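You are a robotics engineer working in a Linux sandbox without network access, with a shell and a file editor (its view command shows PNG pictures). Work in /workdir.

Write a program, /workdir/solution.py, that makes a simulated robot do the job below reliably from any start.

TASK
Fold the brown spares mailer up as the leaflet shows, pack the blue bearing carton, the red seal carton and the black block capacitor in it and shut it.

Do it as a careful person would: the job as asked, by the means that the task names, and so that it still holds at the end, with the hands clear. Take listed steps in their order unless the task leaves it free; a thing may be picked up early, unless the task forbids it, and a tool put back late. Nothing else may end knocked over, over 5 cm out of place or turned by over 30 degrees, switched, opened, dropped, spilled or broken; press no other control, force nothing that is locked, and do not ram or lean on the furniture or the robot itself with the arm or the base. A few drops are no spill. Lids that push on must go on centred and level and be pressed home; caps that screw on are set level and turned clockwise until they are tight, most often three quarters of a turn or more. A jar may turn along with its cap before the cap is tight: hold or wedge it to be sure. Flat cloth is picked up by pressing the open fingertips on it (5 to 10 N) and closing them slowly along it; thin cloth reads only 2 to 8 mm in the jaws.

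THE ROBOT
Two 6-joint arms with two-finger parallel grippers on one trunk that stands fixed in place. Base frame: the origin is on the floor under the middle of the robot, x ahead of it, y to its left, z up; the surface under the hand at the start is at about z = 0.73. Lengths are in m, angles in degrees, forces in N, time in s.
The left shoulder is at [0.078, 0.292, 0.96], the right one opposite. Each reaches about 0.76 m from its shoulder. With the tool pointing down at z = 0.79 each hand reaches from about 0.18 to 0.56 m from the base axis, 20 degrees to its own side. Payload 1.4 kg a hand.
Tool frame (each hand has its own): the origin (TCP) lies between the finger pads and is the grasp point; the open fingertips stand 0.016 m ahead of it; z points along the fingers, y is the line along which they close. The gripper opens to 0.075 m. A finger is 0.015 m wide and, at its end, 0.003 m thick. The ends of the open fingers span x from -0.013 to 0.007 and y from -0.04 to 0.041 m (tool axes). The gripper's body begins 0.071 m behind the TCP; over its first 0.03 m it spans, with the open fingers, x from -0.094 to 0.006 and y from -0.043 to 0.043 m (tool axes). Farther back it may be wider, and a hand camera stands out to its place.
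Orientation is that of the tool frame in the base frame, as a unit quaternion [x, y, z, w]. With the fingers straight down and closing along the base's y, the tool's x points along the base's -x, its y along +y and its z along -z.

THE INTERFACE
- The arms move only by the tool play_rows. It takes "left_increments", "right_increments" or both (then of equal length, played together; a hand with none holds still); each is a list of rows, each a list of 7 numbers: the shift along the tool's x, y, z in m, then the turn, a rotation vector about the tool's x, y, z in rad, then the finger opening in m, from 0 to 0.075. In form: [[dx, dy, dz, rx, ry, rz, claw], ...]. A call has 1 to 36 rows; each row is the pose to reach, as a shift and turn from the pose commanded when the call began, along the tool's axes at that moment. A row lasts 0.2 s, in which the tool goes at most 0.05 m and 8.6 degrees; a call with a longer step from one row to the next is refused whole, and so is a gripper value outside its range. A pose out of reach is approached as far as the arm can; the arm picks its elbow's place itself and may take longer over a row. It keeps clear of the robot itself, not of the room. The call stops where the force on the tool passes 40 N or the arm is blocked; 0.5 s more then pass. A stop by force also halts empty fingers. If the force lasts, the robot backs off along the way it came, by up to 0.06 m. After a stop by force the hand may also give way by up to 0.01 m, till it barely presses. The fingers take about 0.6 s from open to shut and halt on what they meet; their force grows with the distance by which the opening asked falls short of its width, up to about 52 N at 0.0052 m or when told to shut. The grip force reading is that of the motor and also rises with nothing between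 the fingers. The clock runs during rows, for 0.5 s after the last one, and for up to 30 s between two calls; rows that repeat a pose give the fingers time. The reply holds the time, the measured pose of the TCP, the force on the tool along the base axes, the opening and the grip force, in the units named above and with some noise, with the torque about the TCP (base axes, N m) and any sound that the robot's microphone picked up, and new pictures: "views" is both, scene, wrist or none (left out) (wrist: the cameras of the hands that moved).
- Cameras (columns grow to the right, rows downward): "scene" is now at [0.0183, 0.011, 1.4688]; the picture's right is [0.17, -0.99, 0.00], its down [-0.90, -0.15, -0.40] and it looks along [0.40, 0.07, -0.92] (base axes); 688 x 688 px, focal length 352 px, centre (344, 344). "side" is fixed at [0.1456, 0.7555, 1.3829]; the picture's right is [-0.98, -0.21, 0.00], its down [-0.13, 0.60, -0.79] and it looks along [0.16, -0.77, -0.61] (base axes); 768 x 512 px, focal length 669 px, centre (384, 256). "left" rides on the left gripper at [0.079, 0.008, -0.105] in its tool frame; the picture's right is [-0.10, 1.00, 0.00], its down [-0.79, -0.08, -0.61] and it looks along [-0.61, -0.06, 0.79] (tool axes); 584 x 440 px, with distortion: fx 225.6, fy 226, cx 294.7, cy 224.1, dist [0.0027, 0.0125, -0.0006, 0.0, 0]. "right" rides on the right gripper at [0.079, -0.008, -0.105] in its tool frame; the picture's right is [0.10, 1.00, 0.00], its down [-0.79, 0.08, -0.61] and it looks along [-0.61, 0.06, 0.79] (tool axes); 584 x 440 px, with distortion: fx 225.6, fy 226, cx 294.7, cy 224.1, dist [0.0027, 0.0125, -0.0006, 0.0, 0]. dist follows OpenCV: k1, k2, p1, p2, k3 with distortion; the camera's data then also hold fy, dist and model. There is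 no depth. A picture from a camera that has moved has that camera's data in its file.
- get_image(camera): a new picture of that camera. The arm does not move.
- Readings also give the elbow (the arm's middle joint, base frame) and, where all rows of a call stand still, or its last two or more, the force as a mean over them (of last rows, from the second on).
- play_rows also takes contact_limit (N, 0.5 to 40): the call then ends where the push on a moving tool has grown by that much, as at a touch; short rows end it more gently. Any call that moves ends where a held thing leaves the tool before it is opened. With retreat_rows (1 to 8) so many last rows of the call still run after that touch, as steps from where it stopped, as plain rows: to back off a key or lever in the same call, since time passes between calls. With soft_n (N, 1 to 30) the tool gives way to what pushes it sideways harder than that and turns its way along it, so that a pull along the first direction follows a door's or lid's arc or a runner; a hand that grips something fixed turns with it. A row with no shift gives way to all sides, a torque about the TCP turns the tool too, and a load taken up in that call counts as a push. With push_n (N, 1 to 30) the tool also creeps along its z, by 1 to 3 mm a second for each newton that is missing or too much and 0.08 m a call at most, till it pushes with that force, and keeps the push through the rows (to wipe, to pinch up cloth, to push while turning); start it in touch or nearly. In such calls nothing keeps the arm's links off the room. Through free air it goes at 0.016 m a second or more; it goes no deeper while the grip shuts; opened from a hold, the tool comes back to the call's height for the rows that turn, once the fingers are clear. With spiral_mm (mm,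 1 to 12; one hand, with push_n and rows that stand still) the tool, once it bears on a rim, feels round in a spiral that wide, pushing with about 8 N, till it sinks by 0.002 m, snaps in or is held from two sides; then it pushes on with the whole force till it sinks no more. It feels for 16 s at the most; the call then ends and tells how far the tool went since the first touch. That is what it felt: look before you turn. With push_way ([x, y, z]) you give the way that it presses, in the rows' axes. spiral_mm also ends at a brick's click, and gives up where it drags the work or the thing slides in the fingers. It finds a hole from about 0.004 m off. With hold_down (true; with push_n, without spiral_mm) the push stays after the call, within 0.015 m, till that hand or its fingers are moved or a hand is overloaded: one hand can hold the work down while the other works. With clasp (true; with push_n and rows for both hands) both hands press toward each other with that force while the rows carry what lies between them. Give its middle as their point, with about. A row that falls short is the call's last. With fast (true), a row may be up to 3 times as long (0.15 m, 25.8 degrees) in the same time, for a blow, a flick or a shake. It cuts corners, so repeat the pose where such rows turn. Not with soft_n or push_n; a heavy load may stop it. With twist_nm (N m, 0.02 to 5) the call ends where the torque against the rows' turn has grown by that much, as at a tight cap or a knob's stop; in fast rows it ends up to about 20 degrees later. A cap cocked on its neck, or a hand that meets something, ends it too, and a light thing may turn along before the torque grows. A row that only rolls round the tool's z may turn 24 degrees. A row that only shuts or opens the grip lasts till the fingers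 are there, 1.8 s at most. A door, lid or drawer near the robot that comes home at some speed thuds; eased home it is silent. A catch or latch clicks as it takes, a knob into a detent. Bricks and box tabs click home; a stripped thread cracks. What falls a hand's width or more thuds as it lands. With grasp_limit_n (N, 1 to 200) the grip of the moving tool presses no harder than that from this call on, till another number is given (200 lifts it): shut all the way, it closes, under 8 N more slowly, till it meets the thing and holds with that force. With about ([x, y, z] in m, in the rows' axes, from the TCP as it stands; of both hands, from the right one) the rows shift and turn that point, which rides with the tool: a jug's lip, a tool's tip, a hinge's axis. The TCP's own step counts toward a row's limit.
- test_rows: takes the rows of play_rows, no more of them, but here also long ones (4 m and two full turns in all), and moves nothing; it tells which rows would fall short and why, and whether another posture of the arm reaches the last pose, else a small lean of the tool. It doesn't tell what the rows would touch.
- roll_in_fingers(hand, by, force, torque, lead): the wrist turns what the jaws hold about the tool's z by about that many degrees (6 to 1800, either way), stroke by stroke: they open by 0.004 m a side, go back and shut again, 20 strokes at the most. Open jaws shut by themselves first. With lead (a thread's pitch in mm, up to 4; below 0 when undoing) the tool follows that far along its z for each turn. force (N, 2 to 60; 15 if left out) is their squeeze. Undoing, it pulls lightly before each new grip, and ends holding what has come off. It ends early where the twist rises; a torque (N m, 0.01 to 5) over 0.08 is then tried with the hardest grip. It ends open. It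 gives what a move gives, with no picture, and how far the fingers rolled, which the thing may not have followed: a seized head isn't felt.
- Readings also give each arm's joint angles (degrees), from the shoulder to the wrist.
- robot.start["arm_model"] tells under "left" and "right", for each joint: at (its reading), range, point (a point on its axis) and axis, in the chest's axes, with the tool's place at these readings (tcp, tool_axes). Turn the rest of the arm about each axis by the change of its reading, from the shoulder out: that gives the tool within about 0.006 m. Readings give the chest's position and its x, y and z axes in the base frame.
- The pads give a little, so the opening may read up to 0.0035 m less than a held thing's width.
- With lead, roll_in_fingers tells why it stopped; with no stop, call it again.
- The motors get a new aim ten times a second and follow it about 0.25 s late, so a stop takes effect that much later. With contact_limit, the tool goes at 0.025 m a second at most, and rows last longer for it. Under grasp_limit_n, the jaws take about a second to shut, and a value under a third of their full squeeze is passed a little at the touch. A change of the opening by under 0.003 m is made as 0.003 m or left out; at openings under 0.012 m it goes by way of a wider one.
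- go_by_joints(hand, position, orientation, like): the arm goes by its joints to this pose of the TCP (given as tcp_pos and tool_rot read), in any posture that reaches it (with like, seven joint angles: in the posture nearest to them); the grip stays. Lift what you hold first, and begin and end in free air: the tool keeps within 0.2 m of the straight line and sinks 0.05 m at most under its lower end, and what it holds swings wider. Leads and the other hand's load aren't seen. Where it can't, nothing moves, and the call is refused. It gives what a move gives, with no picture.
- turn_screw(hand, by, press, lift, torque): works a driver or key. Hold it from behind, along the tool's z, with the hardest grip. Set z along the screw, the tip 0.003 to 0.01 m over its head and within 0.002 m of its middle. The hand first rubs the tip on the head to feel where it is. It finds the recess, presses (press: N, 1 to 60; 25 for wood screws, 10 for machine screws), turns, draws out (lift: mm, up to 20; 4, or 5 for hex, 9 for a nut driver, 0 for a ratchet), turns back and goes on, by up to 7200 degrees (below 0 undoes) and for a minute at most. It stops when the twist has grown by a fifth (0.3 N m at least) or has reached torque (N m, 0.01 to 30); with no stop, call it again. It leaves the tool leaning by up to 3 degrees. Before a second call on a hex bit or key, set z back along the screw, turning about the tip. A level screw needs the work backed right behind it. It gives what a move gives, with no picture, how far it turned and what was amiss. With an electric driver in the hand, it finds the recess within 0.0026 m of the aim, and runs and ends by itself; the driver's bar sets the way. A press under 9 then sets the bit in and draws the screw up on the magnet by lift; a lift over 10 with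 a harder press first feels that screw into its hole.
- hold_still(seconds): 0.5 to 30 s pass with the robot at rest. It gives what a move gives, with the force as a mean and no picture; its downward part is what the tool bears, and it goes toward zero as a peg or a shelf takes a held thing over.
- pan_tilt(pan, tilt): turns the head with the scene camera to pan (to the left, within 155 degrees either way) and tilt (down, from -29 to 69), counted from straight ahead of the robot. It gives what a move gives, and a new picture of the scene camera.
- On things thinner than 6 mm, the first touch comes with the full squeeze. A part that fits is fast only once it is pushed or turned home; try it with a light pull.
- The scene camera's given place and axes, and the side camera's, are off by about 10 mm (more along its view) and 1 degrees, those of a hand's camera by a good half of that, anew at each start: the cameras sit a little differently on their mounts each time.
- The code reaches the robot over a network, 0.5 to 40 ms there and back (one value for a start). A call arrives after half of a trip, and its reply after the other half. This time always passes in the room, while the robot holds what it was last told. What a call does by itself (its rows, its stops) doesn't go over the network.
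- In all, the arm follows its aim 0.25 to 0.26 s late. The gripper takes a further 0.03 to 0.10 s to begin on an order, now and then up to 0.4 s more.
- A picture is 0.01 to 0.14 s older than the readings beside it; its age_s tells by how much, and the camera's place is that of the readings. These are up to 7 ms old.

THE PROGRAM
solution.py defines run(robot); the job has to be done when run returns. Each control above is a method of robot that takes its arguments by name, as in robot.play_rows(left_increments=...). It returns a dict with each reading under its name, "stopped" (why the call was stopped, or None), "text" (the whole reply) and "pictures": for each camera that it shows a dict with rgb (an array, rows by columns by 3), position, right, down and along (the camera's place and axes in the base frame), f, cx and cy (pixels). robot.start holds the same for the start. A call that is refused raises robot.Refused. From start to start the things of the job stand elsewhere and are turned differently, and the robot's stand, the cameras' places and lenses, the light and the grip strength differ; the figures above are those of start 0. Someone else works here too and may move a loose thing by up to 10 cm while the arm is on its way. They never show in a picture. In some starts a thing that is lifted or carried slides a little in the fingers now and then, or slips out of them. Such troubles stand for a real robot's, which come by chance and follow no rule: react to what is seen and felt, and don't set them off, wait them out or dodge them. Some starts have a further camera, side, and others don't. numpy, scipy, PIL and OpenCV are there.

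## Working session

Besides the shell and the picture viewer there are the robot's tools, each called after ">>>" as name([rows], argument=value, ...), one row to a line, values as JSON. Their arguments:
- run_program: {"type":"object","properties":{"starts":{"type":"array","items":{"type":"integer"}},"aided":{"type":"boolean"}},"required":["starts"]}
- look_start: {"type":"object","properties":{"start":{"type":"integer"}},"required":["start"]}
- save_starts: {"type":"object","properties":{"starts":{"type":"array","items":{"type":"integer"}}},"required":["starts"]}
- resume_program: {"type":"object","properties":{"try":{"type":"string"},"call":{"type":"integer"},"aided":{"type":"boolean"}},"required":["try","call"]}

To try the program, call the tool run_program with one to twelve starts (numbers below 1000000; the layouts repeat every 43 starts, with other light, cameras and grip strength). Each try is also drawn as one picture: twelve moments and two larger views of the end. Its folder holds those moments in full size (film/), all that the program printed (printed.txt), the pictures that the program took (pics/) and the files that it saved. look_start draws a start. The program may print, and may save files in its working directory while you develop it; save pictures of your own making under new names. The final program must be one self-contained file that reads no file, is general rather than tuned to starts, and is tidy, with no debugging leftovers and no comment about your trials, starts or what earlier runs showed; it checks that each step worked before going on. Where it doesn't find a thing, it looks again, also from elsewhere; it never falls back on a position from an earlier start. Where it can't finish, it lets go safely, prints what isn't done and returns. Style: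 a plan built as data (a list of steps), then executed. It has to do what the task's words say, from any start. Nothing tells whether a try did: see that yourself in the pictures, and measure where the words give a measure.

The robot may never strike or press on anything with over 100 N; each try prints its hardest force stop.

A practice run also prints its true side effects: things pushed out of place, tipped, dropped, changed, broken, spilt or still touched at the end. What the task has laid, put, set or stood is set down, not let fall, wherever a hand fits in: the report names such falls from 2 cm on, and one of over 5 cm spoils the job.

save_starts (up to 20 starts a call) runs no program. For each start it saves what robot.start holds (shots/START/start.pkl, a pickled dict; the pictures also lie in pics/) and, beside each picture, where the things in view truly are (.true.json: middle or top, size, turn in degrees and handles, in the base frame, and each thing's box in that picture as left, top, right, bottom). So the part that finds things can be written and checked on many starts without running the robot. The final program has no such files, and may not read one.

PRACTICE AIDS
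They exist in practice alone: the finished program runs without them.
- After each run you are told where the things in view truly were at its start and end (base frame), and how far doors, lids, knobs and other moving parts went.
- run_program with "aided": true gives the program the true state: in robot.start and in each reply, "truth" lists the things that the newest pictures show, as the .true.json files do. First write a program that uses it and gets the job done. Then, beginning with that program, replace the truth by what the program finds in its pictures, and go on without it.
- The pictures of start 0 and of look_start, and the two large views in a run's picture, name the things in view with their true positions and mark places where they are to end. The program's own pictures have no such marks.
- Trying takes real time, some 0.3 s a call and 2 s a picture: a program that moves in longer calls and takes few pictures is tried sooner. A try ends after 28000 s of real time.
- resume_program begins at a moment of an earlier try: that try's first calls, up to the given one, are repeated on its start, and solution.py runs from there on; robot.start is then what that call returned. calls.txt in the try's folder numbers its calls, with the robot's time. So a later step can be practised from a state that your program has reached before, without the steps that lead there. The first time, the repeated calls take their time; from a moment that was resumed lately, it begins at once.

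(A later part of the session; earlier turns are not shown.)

```bash
cd /workdir && wc -l src/*.py && cat src/g_fold.py
```

```text
  264 src/a_geom.py
   85 src/b_model.py
  205 src/c_vision.py
  185 src/d_find.py
  183 src/e_arms.py
  347 src/f_job.py
  461 src/g_fold.py
   63 src/h_plan.py
 1793 total
HOLD, PRY = 22, 18


class Job(Bench):
    """Folds, packs and shuts the mailer."""

    def locate(self, creases=(), scans=()):
        """Corrects the mailer's place, and the angles of some creases, from new pictures.  `creases` tells how far
        each may be off; `scans` gives choices for those that may be anywhere."""
        views = self.views()
        loose = {**{name: 2.5 for name in PANELS if PANELS[name].parent}, **dict(creases)}
        frame = self.frame if self.holds else follow(views[0], self.frame, self.angles)
        self.frame, self.angles = locate(views, frame, self.angles, loose)
        for name, choices in dict(scans).items():
            angle = likeliest(views, self.frame, self.angles, name, choices)
            if abs(angle - self.angles[name]) > 15:
                self.frame, self.angles = locate(views, self.frame, {**self.angles, name: angle}, loose)

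    def dither(self, size):
        """An offset that differs from one attempt at a step to the next."""
        return (0, size, -size)[self.attempt % 3]

    def pinch(self, side, thickness, what, **options):
        opening = self.close(side, **options)
        expect(thickness - 2 < opening < thickness + 2, f"the {HAND[side]} hand missed the {what}")

    # ---- the front wall

    def astride(self, side, opening, tilt=0, height=0, press=0, y=-45):
        """The hand astride the front wall, with its inner finger on the base behind the crease."""
        R = rx(-tilt) @ leaning(side, 25 + 3 * side, 0, 90)
        return self.at(side, (side * 77, y, CARD + height), R, -press * UP, (6.5, -side * opening / 2, 16))

    def grip_edge(self, side, tilt, width):
        """A hand presses on the base with its inner finger and closes the outer one on the front wall's edge.  Where
        the opening is not the width expected, it tries a little farther in or out.  Returns its height and place."""
        y = -45
        for _ in range(3):
            height = self.land(side, self.astride(side, OPEN, tilt, y=y), PRY)
            opening = self.close(side, GENTLE)
            self.note(f"gripped {height:.1f}")
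            if width - 3 < opening < 73 or 8 < opening < 50:
                return height, y
            self.lift_off(side, tilt)
            y, tilt = (y + np.clip(width - opening, -4, 4), tilt) if opening > 50 else (y, tilt - 1)
        raise Failed("the fingers missed the front wall's edge")

    def lift_off(self, side, tilt):
        self.go(side, OPEN, grasp_limit_n=HARD, may_stop=True)
        self.go(side, raised(self.arms.tool(side), 3), speed=60, may_stop=True)
        self.go(side, self.astride(side, OPEN, tilt, 8))

    def raise_front(self):
        """The hands take turns at gripping the wall's edge and tipping it up over their inner finger, till the right
        one can shut on the wall, which stands it up."""
        self.both(lambda side: [(self.astride(side, OPEN, 0, 70), OPEN)], dwell=2, grasp_limit_n=HARD)
        self.locate()
        expect(apart(self.frame, self.goal())[0] < 30, "the blank was moved")
        turns = ((RIGHT, -2.6, 9, 67.5), (LEFT, 2, 28, 64), (RIGHT, 2, 28, 40), (LEFT, 2, 32, 40), (RIGHT, 2, 2, 40))
        for number, (side, start, end, width) in enumerate(turns):
            height, y = self.grip_edge(side, start, width)
            if number:
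                self.lift_off(-side, 2)
            if side == RIGHT and self.arms.opening(side) < 58:
                break
            for tilt in np.interp((0.4, 0.7, 1), (0, 1), (start, end)):
                self.go(side, self.astride(side, self.arms.opening(side), tilt, height, PRY, y),
                        spin=12, dwell=1, grasp_limit_n=GENTLE, may_stop=True)
            self.note(end)
            expect(self.arms.opening(side) > 25, "the front wall's edge slipped from the fingers")
        self.go(LEFT, self.astride(LEFT, OPEN, 2, 90), ready(LEFT))
        for opening, y in ((30, -46), (15, -47), (3, -48)):
            opening = min(opening, self.arms.opening(RIGHT))
            self.go(RIGHT, (self.astride(RIGHT, opening, 1, height + 1, 7, y), opening), speed=40, grasp_limit_n=HARD, may_stop=True)
        self.pinch(RIGHT, CARD, "front wall")
        self.angles["front"], self.holds[RIGHT] = 90, "front"

    def wall_grip(self, side, angle=89, press=0, radius=32):
        x, lean = {LEFT: (49, 36), RIGHT: (57, 27)}[side]
        point = (side * (x + (radius - 32) / 2), -HALF_DEPTH - radius * cosd(angle), CARD / 2 + radius * sind(angle))
        return self.at(side, point, rx(90 - angle) @ leaning(side, lean, 0, 90), -press * UP)

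    def take_front(self, side):
        """A hand takes the front wall over from the other one and holds the blank down by it."""
        self.go(side, (self.wall_grip(side, radius=110), 40), self.wall_grip(side))
        self.pinch(side, CARD, "front wall")
        self.leave_front(-side)
        self.go(side, self.wall_grip(side, press=12))
        self.holds[side] = "front"
        self.locate({"front": 4})

    def leave_front(self, side):
        self.holds.pop(side, None)
        self.go(side, self.arms.tool(side))
        self.go(side, 40)
        self.go(side, self.wall_grip(side, radius=130), ready(side))

    def slide(self, side, frame, press=0):
        """Moves the blank along the bench by its front wall."""
        self.go(side, self.wall_grip(side, 88))
        self.frame = frame
        self.go(side, self.wall_grip(side, 88), self.wall_grip(side, 88, press), speed=100)

    # ---- the back wall

    def swung(self, angle, gain=1, top=152):
        """The left hand with the base swung over its back crease by an angle."""
        wall = 90 - 18 * max(0, angle - 90) / (top - 90)
        point = (-49, HALF_DEPTH * (1 - 2 * cosd(angle)) + 32 * cosd(wall), CARD / 2 + 2 * HALF_DEPTH * sind(angle) + 32 * sind(wall))
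        around = 1 + 0.044 * min(angle, 0.38 * angle + 9)
        inward = np.interp(angle, (0, 50, 95, 110, 150), (0, 3, 3, 11, 10))
        return self.at(LEFT, point, rx(wall - 90) @ leaning(LEFT, 36, 0, 90), gain * rx(-angle) @ (0, inward, around))

    def crease_back(self):
        """Breaks the back crease by swinging the base over it, at first with the lid pinned down."""
        self.slide(LEFT, SWING)

        def pin(x, y, z):
            return self.at(RIGHT, (x, y, z), leaning(RIGHT, 25, 0, 90))

        self.go(RIGHT, (pin(55, 143, 100), OPEN), pin(55, 143, 14))
        self.go(RIGHT, pin(55, 143, 3), speed=25)
        self.press(RIGHT, HOLD)
        lead = 0
        for angles in ((10, 20, 30), (40, 50, 60), (70, 80, 90), (97, 104)):
            self.go(LEFT, *(shift(x=lead) @ self.swung(angle) for angle in angles), speed=80)
            lead = np.clip(lead + (self.swung(angles[-1], 0) - self.arms.tool(LEFT))[0, 3], 0, 25)
            self.note(f"{angles[-1]} {lead:.0f}")
        self.go(RIGHT, pin(55, 143, 8), pin(75, 170, 40), pin(190, 175, 120), ready(RIGHT))
        self.go(LEFT, *(shift(x=lead * share) @ self.swung(angle) for angle, share in ((112, 1), (124, 0.8), (135, 0.5), (143, 0.2), (152, 0))),
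                speed=60, dwell=2)
        self.note("top")
        self.go(LEFT, *(self.swung(angle, 0) for angle in range(132, 19, -20)), self.wall_grip(LEFT, 88), speed=100)
        self.slide(LEFT, WORK, 14)
        self.angles["back"] = 62
        self.press(LEFT, HOLD)
        self.locate({"back": 12, "lid": 6})
        expect(self.angles["back"] > 45, "the back wall does not stay up")

    # ---- the ears

    def fold_back_ear(self, side):
        """Strokes the ear far over, so that it rests square to its wall."""
        self.press(-side, HOLD)
        name, point, wall = ("back ear", side), (side * 124, 90), self.angles["back"]

        def hand(angle):
            return leaning(side, *(np.interp(angle, (0, 50, 80, 140), row) for row in ((55, 55, 55, 38), (22, 35, 45, 68), (-15, -30, -30, -35))))

        def stroke(angle, gap=6, gain=1):
            angles = {name: angle, "back": np.interp(angle, (0, 20, 50, 90, 140, 175), (wall, wall + 11, wall + 14, wall + 5, 46, 33))}
            return self.at(side, spot(name, angles, (*point, -gap)), hand(angle), gain * effort(name, angles, point))

        entry = np.maximum(spot(name, {"back": wall}, (side * 124, 95, -18)), (-np.inf, -np.inf, 12))
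        self.go(side, *((self.at(side, entry + way, hand(0)), 0) for way in ((side * 70, 0, 50), 0)))
        self.go(side, *(stroke(angle) for angle in (10, 30, 50, 70, 95, 115, 135, 155, 175)), speed=80)
        self.note("over")
        self.go(side, stroke(140, 14, 0), stroke(100, 18, 0), stroke(75, 18, 0), self.at(side, (side * 190, -20, 90), leaning(side, 45, 45)))
        self.angles.update({name: 86, "back": wall - 7})
        self.locate({name: 12, "back": 8})
        expect(self.angles[name] > 75, "the ear does not stay in")

    def fold_front_ear(self, side):
        name, point, R = ("front ear", side), (side * 124, -92), leaning(side, 32, 0, 60)

        def stroke(angle, gap=6, gain=1):
            angles = {name: angle, "front": 89}
            return self.at(side, spot(name, angles, (*point, -gap)), R, gain * effort(name, angles, point))

        self.go(side, (raised(stroke(0, 30), 70), 0), stroke(0, 22))
        self.go(side, *(stroke(angle) for angle in np.linspace(10, 166, 9)), speed=80)
        self.note("over")
        self.go(side, stroke(126, 18, 0), stroke(96, 18, 0), raised(stroke(96, 18, 0), 80))
        self.angles[name] = 86
        self.locate({name: 12, "back": 5})
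        expect(self.angles[name] > 75, "the ear does not stay in")

    def ear_grip(self, side, wall, ear, back=0, press=0):
        P = panel_pose(("back ear", side), {"back": wall, ("back ear", side): ear})
        z, x = P[:3, :3] @ (-side * sind(37), -cosd(37), 0), P[:3, :3] @ (side * cosd(37), -sind(37), 0)
        return self.at(side, apply(P, (side * 113, 86, 0)) - back * z, axes(z, x), -press * UP)

    def ears_grip(self, side, x, y, z, tilt=38, force=None):
        return self.at(side, (side * x, y, z), rx(tilt) @ leaning(side), force)

    def erect_back(self, side):
        """Bends the back wall upright by its ear, so that it springs back less."""
        wall = self.angles["back"]
        self.go(side, self.ears_grip(side, 100, -30, 150), (self.ear_grip(side, wall, 84, 70), 50), self.ear_grip(side, wall, 84))
        self.pinch(side, CARD, "back ear")
        self.go(side, *(self.ear_grip(side, wall + (94 - wall) * share, 90, press=5 * share) for share in (0, 0.33, 0.66, 1)), speed=50, dwell=1)
        self.note("erect")
        self.go(side, 13, may_stop=True)
        self.angles["back"] = 68

    def join_ears(self, side):
        """Pinches both ears of a side together, which holds both walls upright.  A light grip first drags the back
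        ear down, sliding on the front one."""
        def arc(angle, press=0, back=0):
            _, y, z = spot("back", {"back": angle}, (0, 62.3, 40.5))
            R = rx(np.interp(angle, (68, 92), (49, 39))) @ leaning(side)
            return self.at(side, (side * 90, y + self.dither(-2.5), z) - back * R[:, 2], R, press * rx(angle + 76) @ UP)

        if self.angles["back"] < 63:
            self.erect_back(side)
        self.go(side, self.ears_grip(side, 91, -10, 90))
        self.go(side, 40)
        self.go(side, arc(68, back=10), speed=100)
        self.settle(side, arc(68), 14)
        self.note("astride")
        self.close(side)
        self.close(side, 11)
        self.go(side, *(arc(angle, 9) for angle in (76, 84, 93)), speed=15, dwell=2, may_stop=True)
        self.note("dragged")
        self.go(side, raised(self.arms.tool(side), 3), speed=15, dwell=2, may_stop=True)
        self.pinch(side, CARD, "ears")
        self.angles.update({"back": 88, ("back ear", side): 90, ("front ear", side): 90})
        self.note("hard")
        self.locate({"back": 8})
        if self.angles["back"] < 84:
            self.angles["back"] = 68
            raise Failed("the back wall did not come upright")
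        self.holds[side] = "ears"
        self.leave_front(-side)

    # ---- the side walls

    def flap(self, side, x, z, lean, opening=0, tilt=0):
        """The hand with its inner finger against the side flap."""
        R = rx(tilt) @ leaning(side, lean)
        return self.at(side, (side * x, -4, z), R, offset=(0, side * (opening / 2 + 1.5) * (opening > 0), 16)), opening

    def jaws(self, side, z, opening, press=0):
        """The hand astride a side wall."""
        return self.at(side, (side * 90, -4, z), rx(25) @ leaning(side), -press * UP), opening

    def clear_wing(self, side):
        """Bends the lid's wing back a little, out of the way of the side flap."""
        name = ("wing", side)
        for depth in (35, 48):
            tip = spot(name, self.angles, (side * 128, 172, 0))
            if tip[1] > HALF_DEPTH + 3:
                return
            R = leaning(side, 50, 45)
            before = [self.at(side, tip + way, R) for way in ((side * 70, -50, 20), (0, -22, 0))]
            self.go(side, (before[0], 0), before[1])
            self.go(side, self.at(side, (side * 120, HALF_DEPTH + depth, tip[2]), R, (0, 2, 0)), dwell=2, speed=80)
            self.note("pushed")
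            self.go(side, *before[::-1])
            self.angles[name] = -8
            self.locate({name: 10, "lid": 4})

    def lift_flap(self, side):
        """Tips the blank to get a finger under the side flap, and lifts the flap against the ears."""
        held = self.arms.tool(-side)
        tipped = raised(self.frame @ about(ry(-side * 12), (-side * HALF_WIDTH, 0, 0)) @ inv(self.frame) @ held, 12)
        self.arms.move({-side: [held, tipped], side: [self.flap(side, 280, 120, 52), self.flap(side, 260, 14, 52)]})
        self.go(side, self.flap(side, 197, 14, 52))
        self.note("under")
        self.arms.move({-side: [loaded(-side, held, -8 * UP)], side: [self.flap(side, 192, 24, 52)]}, speed=60)
        self.go(side, *(self.flap(side, *row) for row in ((178, 55, 52), (155, 82, 48, 20, 7), (122, 97, 35, 50, 17), (92, 95, 22, OPEN, 25))), speed=80)
        self.note("raised")

    def roll_side(self, side):
        """Stands a side flap up, rolls it over the ears and presses its tab home."""
        clicks = self.arms.clicks
        self.clear_wing(side)
        self.lift_flap(side)
        self.go(side, self.flap(side, 68, 74, 10, OPEN, 25), *(self.jaws(side, *row) for row in ((52, 60), (41, 54), (25, 52), (11, 48))), speed=80)
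        self.note("over")
        if self.close(side) > 4 * CARD:
            self.go(side, OPEN, dwell=2)
            self.pinch(side, 3 * CARD, "side wall")
        self.angles.update({("outer", side): 90, ("top", side): 82, ("inner", side): 98, ("back ear", side): 90, ("front ear", side): 90})
        for opening in (10.2, 9.7, 10.7, 10.0, 9.4, 10.4):
            if self.arms.clicks == clicks:
                self.seat_tab(side, opening)
        expect(self.arms.clicks > clicks, "the tab did not click")
        self.holds[side] = "wall"
        self.let_wall(-side)
        self.locate({("top", side): 8, ("inner", side): 8})
        self.bring(side, 12)

    def seat_tab(self, side, opening):
        """The fingers hold the inner wall over its slot and stroke it down, first loosely and then with a light grip."""
        for waypoint in (self.arms.tool(side), 15, self.jaws(side, 23, 15)):
            self.go(side, waypoint, speed=30, may_stop=True)
        self.go(side, opening, dwell=3, may_stop=True)
        self.go(side, self.jaws(side, 15, opening), speed=12, may_stop=True)
        self.note("loose")
        self.close(side, 8)
        self.go(side, self.jaws(side, 13, 0, 14), speed=15, dwell=1, may_stop=True)
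        self.note("light")
        self.close(side)

    def bring(self, side, press):
        """The hand that holds the box takes it back to its place."""
        T = WORK @ inv(self.frame) @ self.arms.tool(side)
        self.frame = WORK
        self.go(side, raised(self.arms.tool(side), 3), raised(T, 3), speed=60, dwell=1)
        self.go(side, loaded(side, T, -press * UP), speed=40, dwell=1)
        self.locate()

    def let_wall(self, side):
        self.holds.pop(side, None)
        T = self.arms.tool(side)
        self.go(side, T)
        self.go(side, self.arms.opening(side) + 16)
        self.go(side, raised(T @ shift(z=-50), 70), ready(side))

    # ---- packing

    def square_box(self):
        """Takes the open box back to its place by its front wall, if it has strayed."""
        def grip(z):
            return self.at(side, (side * 32, -HALF_DEPTH, z), leaning(side, 15, 0, 90))

        for _ in range(3):
            self.locate({"lid": 5})
            distance, angle = apart(self.frame, WORK)
            if distance < 15 and angle < 5:
                return
            side = LEFT if self.frame[1, 3] > 0 else RIGHT
            self.go(side, (grip(130), 36), grip(44))
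            self.pinch(side, CARD, "front wall")
            self.frame = WORK
            self.go(side, grip(45), speed=80, dwell=1)
            self.settle(side, grip(44), 0)
            self.go(side, 30)
            self.go(side, grip(130), ready(side))
        raise Failed("the box does not stay in its place")

    def pack(self, part):
        side = part.side
        self.square_box()
        if not self.handy(part, self.places[part]):
            self.move_aside(part)
        grip = self.take(part)
        R, height = ry(part.lean) @ rx(PACK_TILT) @ leaning(side), CARD + grip[2, 3] + 16 * grip[2, 2] + part.size[0] / 2 * sind(abs(part.lean))
        way = [self.at(side, point, R) for point in ((side * 170, -70, 110), (part.slot, -60, 110), (part.slot, -12, 80), (part.slot, -2, 45))]
        self.carry(part, raised(self.places[part] @ grip, 70), *way)
        self.carry(part, self.at(side, (part.slot, 0, height + 6), R), speed=60)
        self.go(side, self.at(side, (part.slot, 0, height - 1), R), speed=20, contact_limit=4, may_stop=True)
        self.go(side, part.size[0] + 5)
        self.go(side, *way[::-1], ready(side))
        del self.places[part]
        self.packed.append(part)
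        self.note("packed")

    # ---- the lid

    def vee(self, side, out, ahead, opening, up, lean=75, lid=0, force=(0, 0, 0)):
        """The hand reaching in from the side astride the lid, its front finger `out` beyond the wing's crease,
        `ahead` before the lid and `up` from the lid's crease."""
        point = spot("lid", {"back": 90, "lid": lid}, (side * (LID_HALF + out), LID_HINGE + up, ahead))
        return self.at(side, point, rx(max(lid, 3)) @ leaning(side, lean, 0, 90), force, (0, side * opening / 2, 16)), opening

    def stroke(self, side, marks, away):
        """Pushes a flap along marks (pose, opening, force) and goes away.  The hand makes up for its lag, and the
        other one, which holds the lid, braces itself against the push."""
        held, aim, lag = self.arms.tool(-side), self.arms.aim(-side), np.zeros(3)
        for T, opening, force in marks + marks[-1:]:
            force = self.frame[:3, :3] @ force
            self.arms.move({side: [(shift(*lag) @ loaded(side, T, force), opening)],
                            -side: [loaded(-side, aim, -force, apply(inv(held) @ T, TIP))]}, speed=80, may_stop=True)
            miss = apply(self.arms.tool(-side) @ inv(held) @ T, TIP) - apply(self.arms.tool(side), TIP)
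            lag = np.clip(lag + 0.7 * miss, -20, 20)
            self.note(np.round(self.frame[:3, :3].T @ lag))
        self.arms.move({side: away, -side: [aim]}, speed=70)

    def clamp_lid(self, side):
        """Takes the lid low down by one edge, and sets the box square by it."""
        self.square_box()
        lid = self.angles["lid"] + self.angles["back"] - 90
        self.go(side, self.vee(side, 90, 20, 40, 56, 62, lid), self.vee(side, -20, 20, 40, 26, 72, lid))
        self.pinch(side, CARD, "lid")
        self.holds[side], self.frame = "lid", WORK
        self.go(side, self.vee(side, -20, 1.5, 0, 26, 72), self.vee(side, -20, 1.5, 0, 26, 72, force=-4 * UP), speed=60)
        self.angles["lid"] = 0
        self.locate()

    def unclamp_lid(self, side):
        self.holds.pop(side, None)
        self.go(side, 30)
        self.go(side, self.vee(side, 75, 15, 30, 55, 70))

    def fold_tuck(self, side):
        def finger(angle, radius, opening, out=-34, lean=76):
            gap = 1.5 + 7 * sind(angle) + 7 * max(0, cosd(angle))
            return self.vee(side, out, radius * sind(angle) - gap * cosd(angle), opening,
                            LID_END - LID_HINGE + radius * cosd(angle) + gap * sind(angle), lean)

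        self.go(side, self.vee(side, 80, -24, 55, 140, 62), self.vee(side, -34, -24, 55, 140, 76))
        rows = ((15, 41, 55), (40, 41, 55), (65, 41, 55), (90, 41, 55), (112, 40, 50), (132, 39, 42), (150, 38, 28))
        self.stroke(side, [(*finger(*row), effort("tuck", {"back": 90, "tuck": row[0]}, (0, LID_END + row[1]))) for row in rows],
                    [finger(*row) for row in ((125, 40, 48), (100, 44, 60), (75, 48, 60), (65, 48, 60), (65, 48, 60, 70, 62))])
        self.angles["tuck"] = 80
        self.locate({"tuck": 12}, {"tuck": range(0, 101, 20)})
        expect(self.angles["tuck"] > 60, "the tuck flap does not stay in")

    def fold_wing(self, side):
        """Strokes a wing over and pinches it flat on the lid."""
        name = ("wing", side)

        def mark(angle, radius, opening, up):
            ahead = radius * sind(angle) - 1.5 * cosd(angle) * (2 + cosd(angle))
            return (*self.vee(side, radius * cosd(angle) + 2 * sind(angle), ahead, opening, up),
                    effort(name, {"back": 90, name: angle}, (side * (LID_HALF + radius), 170)))

        self.go(side, self.vee(side, 75, -24, 50, 56, 64), self.vee(side, 42, -20, 50, 56))
        rows = ((15, 42, 52, 56), (40, 42, 52, 56), (65, 41, 52, 55), (90, 40, 50, 53), (112, 38, 43, 50), (132, 35, 34, 47), (150, 32, 22, 45))
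        self.stroke(side, [mark(*row) for row in rows], [self.vee(side, -29, 5, 8, 45), self.vee(side, -28, 4, 0, 45, force=-3 * UP)])
        opening = self.close(side)
        self.note("pinched")
        expect(1.5 * CARD < opening < 4 * CARD, "the wing did not fold over")
        self.angles[name], self.holds[side] = 170, "wing"

    def crease_lid(self):
        """Bends the lid forward by its wings and lets it go."""
        self.both(lambda side: [self.vee(side, -28, 4, 0, 45, 76, lid, -4 * UP) for lid in (10, 20, 30, 40)], speed=60)
        self.note("forward")
        self.holds.clear()
        self.both(lambda side: [self.vee(side, *row, 20) for row in ((-28, 4, 0, 45, 76), (-26, 20, 26, 45, 76), (-10, 30, 40, 48, 76),
                                                                     (12, 30, 45, 52, 76), (60, 26, 45, 60, 66))], speed=60)
        self.both(lambda side: [ready(side)])
        self.angles.update({"lid": 18, ("wing", LEFT): 100, ("wing", RIGHT): 100})
        self.locate({"lid": 8, "tuck": 8, ("wing", LEFT): 10, ("wing", RIGHT): 10})
        expect(min(self.angles["wing", side] for side in SIDES) > 86, "the wings do not stay in")

    def ridge(self, side, lid, tuck, tilt, above=0, press=0):
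        """The hand astride the crease between lid and tuck flap, which it holds at an angle."""
        half = (180 - tuck) / 2
        opening = 80 * sind(half)
        depth = (opening / 2 - CARD / 2 / cosd(half)) * cosd(half) / sind(half)
        point = spot("lid", {"back": 90, "lid": lid}, (side * 15, LID_END, 0)) - (depth - above) * rx(lid - half) @ UP
        return self.at(side, point, rx(tilt) @ leaning(side, 10, 0, 90), -press * UP), opening

    def on_lid(self, side, lid, up, tilt, opening, press):
        """The hand with its back finger on the lid."""
        point = spot("lid", {"back": 90, "lid": lid}, (side * 15, LID_HINGE + up, -CARD / 2))
        return self.at(side, point, rx(tilt) @ leaning(side, 10, 0, 90), -press * UP, (0, -side * (opening / 2 + 1.5), 16)), opening

    def shut(self, side):
        """Leads the lid down with the tuck flap bent in behind the front wall, and presses it home."""
        lid, tuck = self.angles["lid"] + self.angles["back"] - 90, self.angles["tuck"]
        self.go(side, (self.at(side, (side * 130, 0, 215), leaning(side, 10, 0, 90)), 60),
                raised(self.ridge(side, lid, tuck, 0, 18)[0], 25), self.ridge(side, lid, tuck, -2, 18))
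        self.go(side, *(self.ridge(side, *row, press=press) for *row, press in
                        ((35, tuck + 4, -3, 2), (45, 100, 5, 2), (50, 113, 13, 2), (58, 115, 22, 3), (66, 115, 28, 3))), speed=50)
        self.note("entering")
        self.go(side, *(self.on_lid(side, *row) for row in ((70, 66, 12, 52, 3), (75, 66, 2, 70, 4), (82, 68, 0, OPEN, 4), (90, 72, 0, OPEN, 6))), speed=45)
        self.note("down")
        self.go(side, self.on_lid(side, 90, 72, 0, OPEN, 16), speed=20, dwell=3)
        rest = self.on_lid(side, 90, 72, 0, OPEN, 0)[0]
        self.go(side, rest, raised(rest, 60), ready(side))
        self.angles.update({"lid": 90, "tuck": 90, ("wing", LEFT): 90, ("wing", RIGHT): 90})
        self.locate({"lid": 8}, {"lid": range(10, 91, 10)})
        expect(self.angles["lid"] > 84, "the lid does not stay shut")

    def note(self, tag):
        pass
```

```bash
cd /workdir && cat src/h_plan.py && cat dev/hook.py && cat build.sh
```

```text
# ---------------------------------------------------------------- the plan

TRIES = 4
PLAN = [
    ("find the blank", Job.find_blank),
    ("learn the hands' and cameras' errors", Job.calibrate),
    ("find the parts", Job.survey),
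    *((f"move the {part.name} aside", Job.move_aside, part) for part in PARTS),
    ("square the blank", Job.square_blank),
    ("raise the front wall", Job.raise_front),
    ("hold the front wall", Job.take_front, LEFT),
    ("raise the back wall", Job.crease_back),
    ("fold the right back ear", Job.fold_back_ear, RIGHT),
    ("fold the right front ear", Job.fold_front_ear, RIGHT),
    ("change hands", Job.take_front, RIGHT),
    ("fold the left back ear", Job.fold_back_ear, LEFT),
    ("fold the left front ear", Job.fold_front_ear, LEFT),
    ("join the left ears", Job.join_ears, LEFT),
    ("roll the right side wall", Job.roll_side, RIGHT),
    ("roll the left side wall", Job.roll_side, LEFT),
    ("let the box go", Job.let_wall, LEFT),
    *((f"pack the {part.name}", Job.pack, part) for part in (BLUE, BLACK, RED)),
    ("hold the lid", Job.clamp_lid, RIGHT),
    ("fold the tuck flap", Job.fold_tuck, LEFT),
    ("fold the left wing", Job.fold_wing, LEFT),
    ("let the lid go", Job.unclamp_lid, RIGHT),
    ("fold the right wing", Job.fold_wing, RIGHT),
    ("crease the lid", Job.crease_lid),
    ("shut the lid", Job.shut, LEFT),
]
BACK_TO = {"raise the front wall": "square the blank", "crease the lid": "hold the lid"}


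def succeeds(job, name, action, *arguments):
    try:
        action(job, *arguments)
    except (Failed, ValueError) as failure:
        print(f"{name}: {failure}")
        return False
    return True


def execute(job, number=0):
    """Goes through the plan, trying again where a step fails.  Returns the names of the steps not done."""
    names, failures = [step[0] for step in PLAN], Counter()
    while number < len(PLAN):
        name = names[number]
        job.attempt = failures[name]
        if succeeds(job, *PLAN[number]):
            number += 1
            continue
        failures[name] += 1
        if failures[name] == TRIES:
            succeeds(job, "let go", Job.let_go)
            break
        succeeds(job, "back off", Job.recover)
        number = names.index(BACK_TO.get(name, name))
    return names[number:]


def run(robot):
    undone = execute(Job(robot))
    print("Not done: " + "; ".join(undone) if undone else "The mailer is folded, packed and shut.")


# ======================================================== dev hook
import pickle, sys, time, io, traceback
np.set_printoptions(precision=1, suppress=True, linewidth=200, legacy="1.25")
_G = globals()
def _known():
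    K = {id(v): ('g', k) for k, v in _G.items() if isinstance(v, (type, Part)) and getattr(v, '__module__', None) == Part.__module__}
    for i, s in enumerate(_SOLIDS): K[id(s)] = ('s', i)
    return K
_SOLIDS = [BEAM, LIMB, *PALM, *CAMERA_MOUNT, *WRIST, *FINGER[-1], *FINGER[1]]
def dump(obj, fn, robot=None):
    K = _known(); K[id(robot)] = ('r', 0) if robot is not None else None
    class P(pickle.Pickler):
        def persistent_id(s, o): return K.get(id(o))
    with open(fn, 'wb') as f: P(f).dump(obj)
def undump(fn, robot=None):
    class U(pickle.Unpickler):
        def persistent_load(s, p): return _G[p[1]] if p[0] == 'g' else _SOLIDS[p[1]] if p[0] == 's' else robot
    return U(open(fn, 'rb')).load()
_vi = View.__init__
def _vinit(s, pic): _vi(s, pic); s.raw = np.asarray(pic['rgb'], np.uint8)
View.__init__ = _vinit
View.__getstate__ = lambda s: {k: v for k, v in s.__dict__.items() if k != 'rgb'}
def _vset(s, d): s.__dict__.update(d); s.rgb = cv2.GaussianBlur(s.raw.astype(np.float32), (0, 0), 0.6)
View.__setstate__ = _vset
def short(n):
    if isinstance(n, tuple): return ''.join(w[0] for w in n[0].split()) + 'LR'[n[1] > 0]
    return n
def tname(n):
    if isinstance(n, tuple): return HAND[n[1]] + ' ' + {'wing': 'lid wing', 'outer': 'outer wall', 'top': 'wall top', 'inner': 'inner wall'}.get(n[0], n[0])
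    return {'front': 'front wall', 'back': 'back wall', 'tuck': 'tuck flap'}.get(n, n)
class Spy:
    def __init__(s, robot): s.r = robot; s.n = 0; s.truth = {}; s.fresh = {}; s.Refused = robot.Refused; s.start = robot.start; s.note(robot.start); s.log = []
    def note(s, r):
        if 'truth' in r and r.get('pictures'):
            for t in r['truth']:
                n = t['name'].replace('brown spares mailer', 'm'); s.truth[n] = t; s.fresh[n] = getattr(s, 'moves', 0)
    def __getattr__(s, name):
        if name in ('moves',): return 0
        f = getattr(s.r, name)
        def call(**kw):
            r = f(**kw); s.n += 1
            if name != 'get_image': s.moves += 1
            s.note(r); s.log.append((s.n, name, kw, {k: v for k, v in r.items() if k not in ('pictures', 'text', 'truth')}))
            for k, v in r.items():
                if 'out of reach' in k: print(f'   [{s.n}] REACH', k[:5], str(v)[:110])
            if r.get('stopped'): print(f'   [{s.n}] STOP', r['stopped'][:100])
            if r.get('heard'): print(f'   [{s.n}] heard', r['heard'])
            return r
        return call
    def now(s): return {n: t for n, t in s.truth.items() if s.fresh[n] == s.moves}
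def true_angles(job): T = job.arms.robot.now(); return {n: T['m ' + tname(n)]['now'] for n in PANELS if 'm ' + tname(n) in T}
def state(job):
    T = job.arms.robot.now(); A = true_angles(job); m = T.get('m')
    out = f'{job.frame[0,3]:.0f},{job.frame[1,3]:.0f},{yaw_of(job.frame):.0f}'
    if m: out += f'/{m["centre"][0]*1e3:.0f},{m["centre"][1]*1e3:.0f},{m["yaw"]:.0f}' + (f',t{m["tilt"]}' if m.get('tilt') else '')
    for n, a in job.angles.items():
        if n in getattr(job, 'creases', ()) or abs(a - A.get(n, a)) > 5: out += f' {short(n)}{a:.0f}' + (f'/{A[n]:.0f}' if n in A else '')
    return out
def peek(job, tag=''):
    job.arms.robot.get_image(camera='scene'); print('    ', tag, state(job))
def _note(job, tag):
    if not NOTES(job.stepno): return
    spy = job.arms.robot; [spy.get_image(camera=c) for c in NOTECAMS]; A = true_angles(job); m = spy.now().get('m', {}); old = getattr(job, '_old', {}); job._old = {**old, **A}
    hands = ' '.join(f'{HAND[g][0]}{job.arms.opening(g):.1f}' + str(np.round(job.frame[:3, :3].T @ job.arms.force(g)).astype(int).tolist()).replace(' ', '') for g in SIDES if norm(job.arms.force(g)) > 3 or 0.5 < job.arms.opening(g) < 70)
    print(f'   [{spy.n}] {tag}:', *(f'{short(n)}{a:.0f}' for n, a in A.items() if abs(a - old.get(n, 0)) > (1 if n in ('back', 'front') else 3)), f't{m["tilt"]}' if m.get('tilt') else '', hands)
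Job.note = _note
NOTES = lambda i: True
_locate = Job.locate
def _spylocate(job, creases=(), *a, **k):
    job.creases = dict(creases); _locate(job, creases, *a, **k); job._old = {**getattr(job, '_old', {}), **true_angles(job)}; job.seen = state(job)
    if CHEAT:
        A = true_angles(job); m = job.arms.robot.now().get('m'); job.angles.update(A)
        if m and hasattr(job, 'gauge'):
            T = job.gauge @ on_bench(m['centre'][0] * 1e3, m['centre'][1] * 1e3, m['yaw']); d = apart(T, job.frame)
            if d[0] > 4 or d[1] > 2.5: print('   frame off', np.round(d, 1), '-> truth'); job.frame = T
Job.locate = _spylocate
_flat = Bench.find_flat
def _spyflat(job):
    _flat(job); m = job.arms.robot.now().get('m')
    if m: job.gauge = job.frame @ inv(on_bench(m['centre'][0] * 1e3, m['centre'][1] * 1e3, m['yaw']))
    if NOTES(job.stepno): print('   flat', state(job))
Bench.find_flat = _spyflat
CHEAT = False
NOTES = lambda i: i == 7 or i > 14
_views = Bench.views
def _spyviews(job, *a, **k):
    V = _views(job, *a, **k); spy = job.arms.robot
    if KEEP and job.stepno >= KEEP[0]: dump(dict(views=V, frame=job.frame, angles=dict(job.angles), truth=spy.now(), step=job.stepname, creases=getattr(job, 'creases', {}), gauge=getattr(job, 'gauge', None), caller=sys._getframe(1).f_code.co_name), f'look_{spy.n:03d}.pkl')
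    return V
Bench.views = _spyviews
RESUME = None; STOP = None; KEEP = (2,); EXTRA = None
class Halt(Exception): pass
def _wrap(i, name, step):
    def action(job, *arguments):
        spy = job.arms.robot; job.stepno, job.stepname = i, name
        rep = job.arms.reply; job.arms.reply = {k: v for k, v in rep.items() if k != 'pictures'}
        if not job.attempt: dump((job, spy.n), f'state_{i:02d}.pkl', spy)
        if i == STOP: raise Halt()
        n0 = spy.n
        try: step(job, *arguments)
        except Exception as e:
            if not isinstance(e, Failed): print(traceback.format_exc()[-400:])
            _spyviews(job); print(f'{i} [{n0}-{spy.n}] FAIL', state(job), end=' :: ')
            if not RETRY(i): print(e); raise Halt()
            raise
        if VERBOSE(i) and spy.n > n0: print(f'{i} [{n0}] {name[:20]}: {job.__dict__.pop("seen", "")}')
    return action
def run(robot):
    spy = Spy(robot); first = 0
    if RESUME:
        job, spy.n = undump(f'/workdir/runs/{RESUME[0]}/state_{RESUME[1]:02d}.pkl', spy); first = RESUME[1]; job.arms.reply = robot.start
    else: job = Job(spy)
    for k, v in Job(spy).__dict__.items(): job.__dict__.setdefault(k, v)
    PLAN[:] = [(name, _wrap(i, name, step), *a) for i, (name, step, *a) in enumerate(PLAN)]
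    try: print('UNDONE', execute(job, first)[:1])
    except Halt: pass
    except Exception: print(traceback.format_exc()[-600:])
    if EXTRA: EXTRA(job)
    _spyviews(job); job.arms.reply = {k: v for k, v in job.arms.reply.items() if k != 'pictures'}
    dump((job, spy.n), 'state_end.pkl', spy); pickle.dump(spy.log, open('log.pkl', 'wb'))
VERBOSE = lambda i: i > 5
RETRY = lambda i: True
NOTECAMS = ('scene',)
#!/bin/bash
# build.sh            -> final solution.py
# build.sh dev [file] -> solution.py with the dev hook and an optional settings file
cd /workdir
python - "$@" <<'P'
import sys,glob
s='\n\n'.join(open(f).read().rstrip()+'\n' for f in sorted(glob.glob('src/*.py')))
if len(sys.argv)>1:
    s+=open('dev/hook.py').read()
    for a in sys.argv[2:]: s+='\n'+(open(a).read() if a.endswith('.py') else a)+'\n'
compile(s,'solution.py','exec'); open('solution.py','w').write(s)
P
```

>>> resume_program(try="082_start5", call=373, aided=true)

```text
start 5: the program ran to its end; ended at 567 s after 60 calls; force stops 0; side effects: none; picture: runs/084_start5/film.png
truly, at the start (base frame, m): brown spares mailer middle [0.219, 0.015, 0.731], turned -90.0 degrees; blue bearing carton middle [0.466, 0.137, 0.738], turned -54.0 degrees; brown spares mailer inside top [0.223, 0.015, 0.733], turned -90.0 degrees; red seal carton middle [0.365, 0.256, 0.74], turned 113.0 degrees; black block capacitor middle [0.304, -0.255, 0.739], turned 109.0 degrees; brown spares mailer right back ear middle [0.301, -0.097, 0.731], turned to 0.0 degrees (shut 90.0, open 0.0); brown spares mailer left lid wing middle [0.384, 0.121, 0.731], turned to 0.0 degrees (shut 90.0, open 0.0); brown spares mailer right lid wing middle [0.384, -0.09, 0.731], turned to 0.0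 degrees (shut 90.0, open 0.0); brown spares mailer left back ear middle [0.301, 0.128, 0.731], turned to 0.0 degrees (shut 90.0, open 0.0); brown spares mailer back wall middle [0.303, 0.015, 0.731], turned to -0.0 degrees (shut 90.0, open 0.0); brown spares mailer lid middle [0.384, 0.015, 0.731], turned to -0.0 degrees (shut 90.0, open 0.0); brown spares mailer right outer wall middle [0.22, -0.11, 0.731], turned to -0.0 degrees (shut 90.0, open 0.0); brown spares mailer right wall top middle [0.22, -0.145, 0.731], turned to -0.0 degrees (shut 90.0, open 0.0); brown spares mailer left wall top middle [0.219, 0.175, 0.731], turned to -0.0 degrees (shut 90.0, open 0.0); brown spares mailer left outer wall middle [0.219, 0.14, 0.731], turned to -0.0 degrees (shut 90.0, open 0.0); brown spares mailer left inner wall middle [0.219, 0.209, 0.731], turned to -0.0 degrees (shut 90.0, open 0.0)
truly, at the end (base frame, m): brown spares mailer left wall top middle [0.38, 0.078, 0.795], turned to 79.9 degrees (shut 90.0, open 0.0); brown spares mailer right wall top middle [0.375, -0.103, 0.795], turned to 82.6 degrees (shut 90.0, open 0.0); brown spares mailer left outer wall middle [0.38, 0.081, 0.763], turned to 89.6 degrees (shut 90.0, open 0.0); brown spares mailer left inner wall middle [0.38, 0.074, 0.765], turned to 99.3 degrees (shut 90.0, open 0.0); brown spares mailer right outer wall middle [0.374, -0.106, 0.763], turned to 89.6 degrees (shut 90.0, open 0.0); brown spares mailer left lid wing middle [0.381, 0.064, 0.77], turned to 102.8 degrees (shut 90.0, open 0.0); brown spares mailer right inner wall middle [0.375, -0.099, 0.765], turned to 96.7 degrees (shut 90.0, open 0.0); brown spares mailer right lid wing middle [0.376, -0.091, 0.77], turned to 99.4 degrees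 (shut 90.0, open 0.0); large former block middle [0.27, 0.49, 0.736], turned -8.0 degrees; brown spares mailer lid middle [0.377, -0.012, 0.792], turned to 91.3 degrees (shut 90.0, open 0.0); brown spares mailer front wall middle [0.325, -0.011, 0.763], turned to 89.2 degrees (shut 90.0, open 0.0); brown spares mailer tuck flap middle [0.328, -0.011, 0.762], turned to 88.3 degrees (shut 90.0, open 0.0); steel clamp collar middle [0.395, 0.505, 0.735], turned -90.0 degrees; brass wing nut middle [0.47, 0.48, 0.744], turned -65.0 degrees; brown spares mailer back wall middle [0.428, -0.014, 0.763], turned to 91.2 degrees (shut 90.0, open 0.0); small former block middle [0.28, 0.59, 0.736], turned 8.0 degrees
truly, parts that move: brown spares mailer right back ear turns from 90 (shut) to 0 (open) degrees: 0 at the start, 0 to 0 on the way, 0 at the end; brown spares mailer left lid wing turns from 90 (shut) to 0 (open) degrees: 0 at the start, -1.4 to 172 on the way, 102.8 at the end; brown spares mailer right lid wing turns from 90 (shut) to 0 (open) degrees: 0 at the start, -1.2 to 172 on the way, 99.4 at the end; brown spares mailer left back ear turns from 90 (shut) to 0 (open) degrees: 0 at the start, 0 to 0 on the way, 0 at the end; brown spares mailer back wall turns from 90 (shut) to 0 (open) degrees: -0 at the start, -0 to 91.2 on the way, 91.2 at the end; brown spares mailer lid turns from 90 (shut) to 0 (open) degrees: -0 at the start, -0 to 91.5 on the way, 91.3 at the end; brown spares mailer right outer wall turns from 90 (shut) to 0 (open) degrees: -0 at the start, -0 to 89.6 on the way, 89.6 at the end; brown spares mailer right wall top turns from 90 (shut) to 0 (open) degrees: -0 at the start, -0 to 82.6 on the way, 82.6 at the end
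23 [373] fold the tuck flap: 383,4,-90/383,-14,-93 tuck82/81 tL94/80 tR91/82 iR105/97
27 [410] crease the lid: 386,5,-90/385,-13,-93 lid17/15 tuck81/81 wL101/104 tL95/80 wR98/100 tR89/83 iR102/97
   [418] STOP stopped in row 13 (left hand): the held thing left the tool; the commanded pose is now the measured 
   [420] entering: lid70 tuck115  l42.2[0,0,4] r45.5[0,0,0]
   [422] down: lid89 tuck90  r45.5[0,1,1]
28 [416-430] FAIL 377,5,-89/377,-12,-92 front95/89 lid80/91 wL90/103 tL95/80 iL94/99 wR90/99 tR89/83 iR102/97 :: the lid does not stay shut
```

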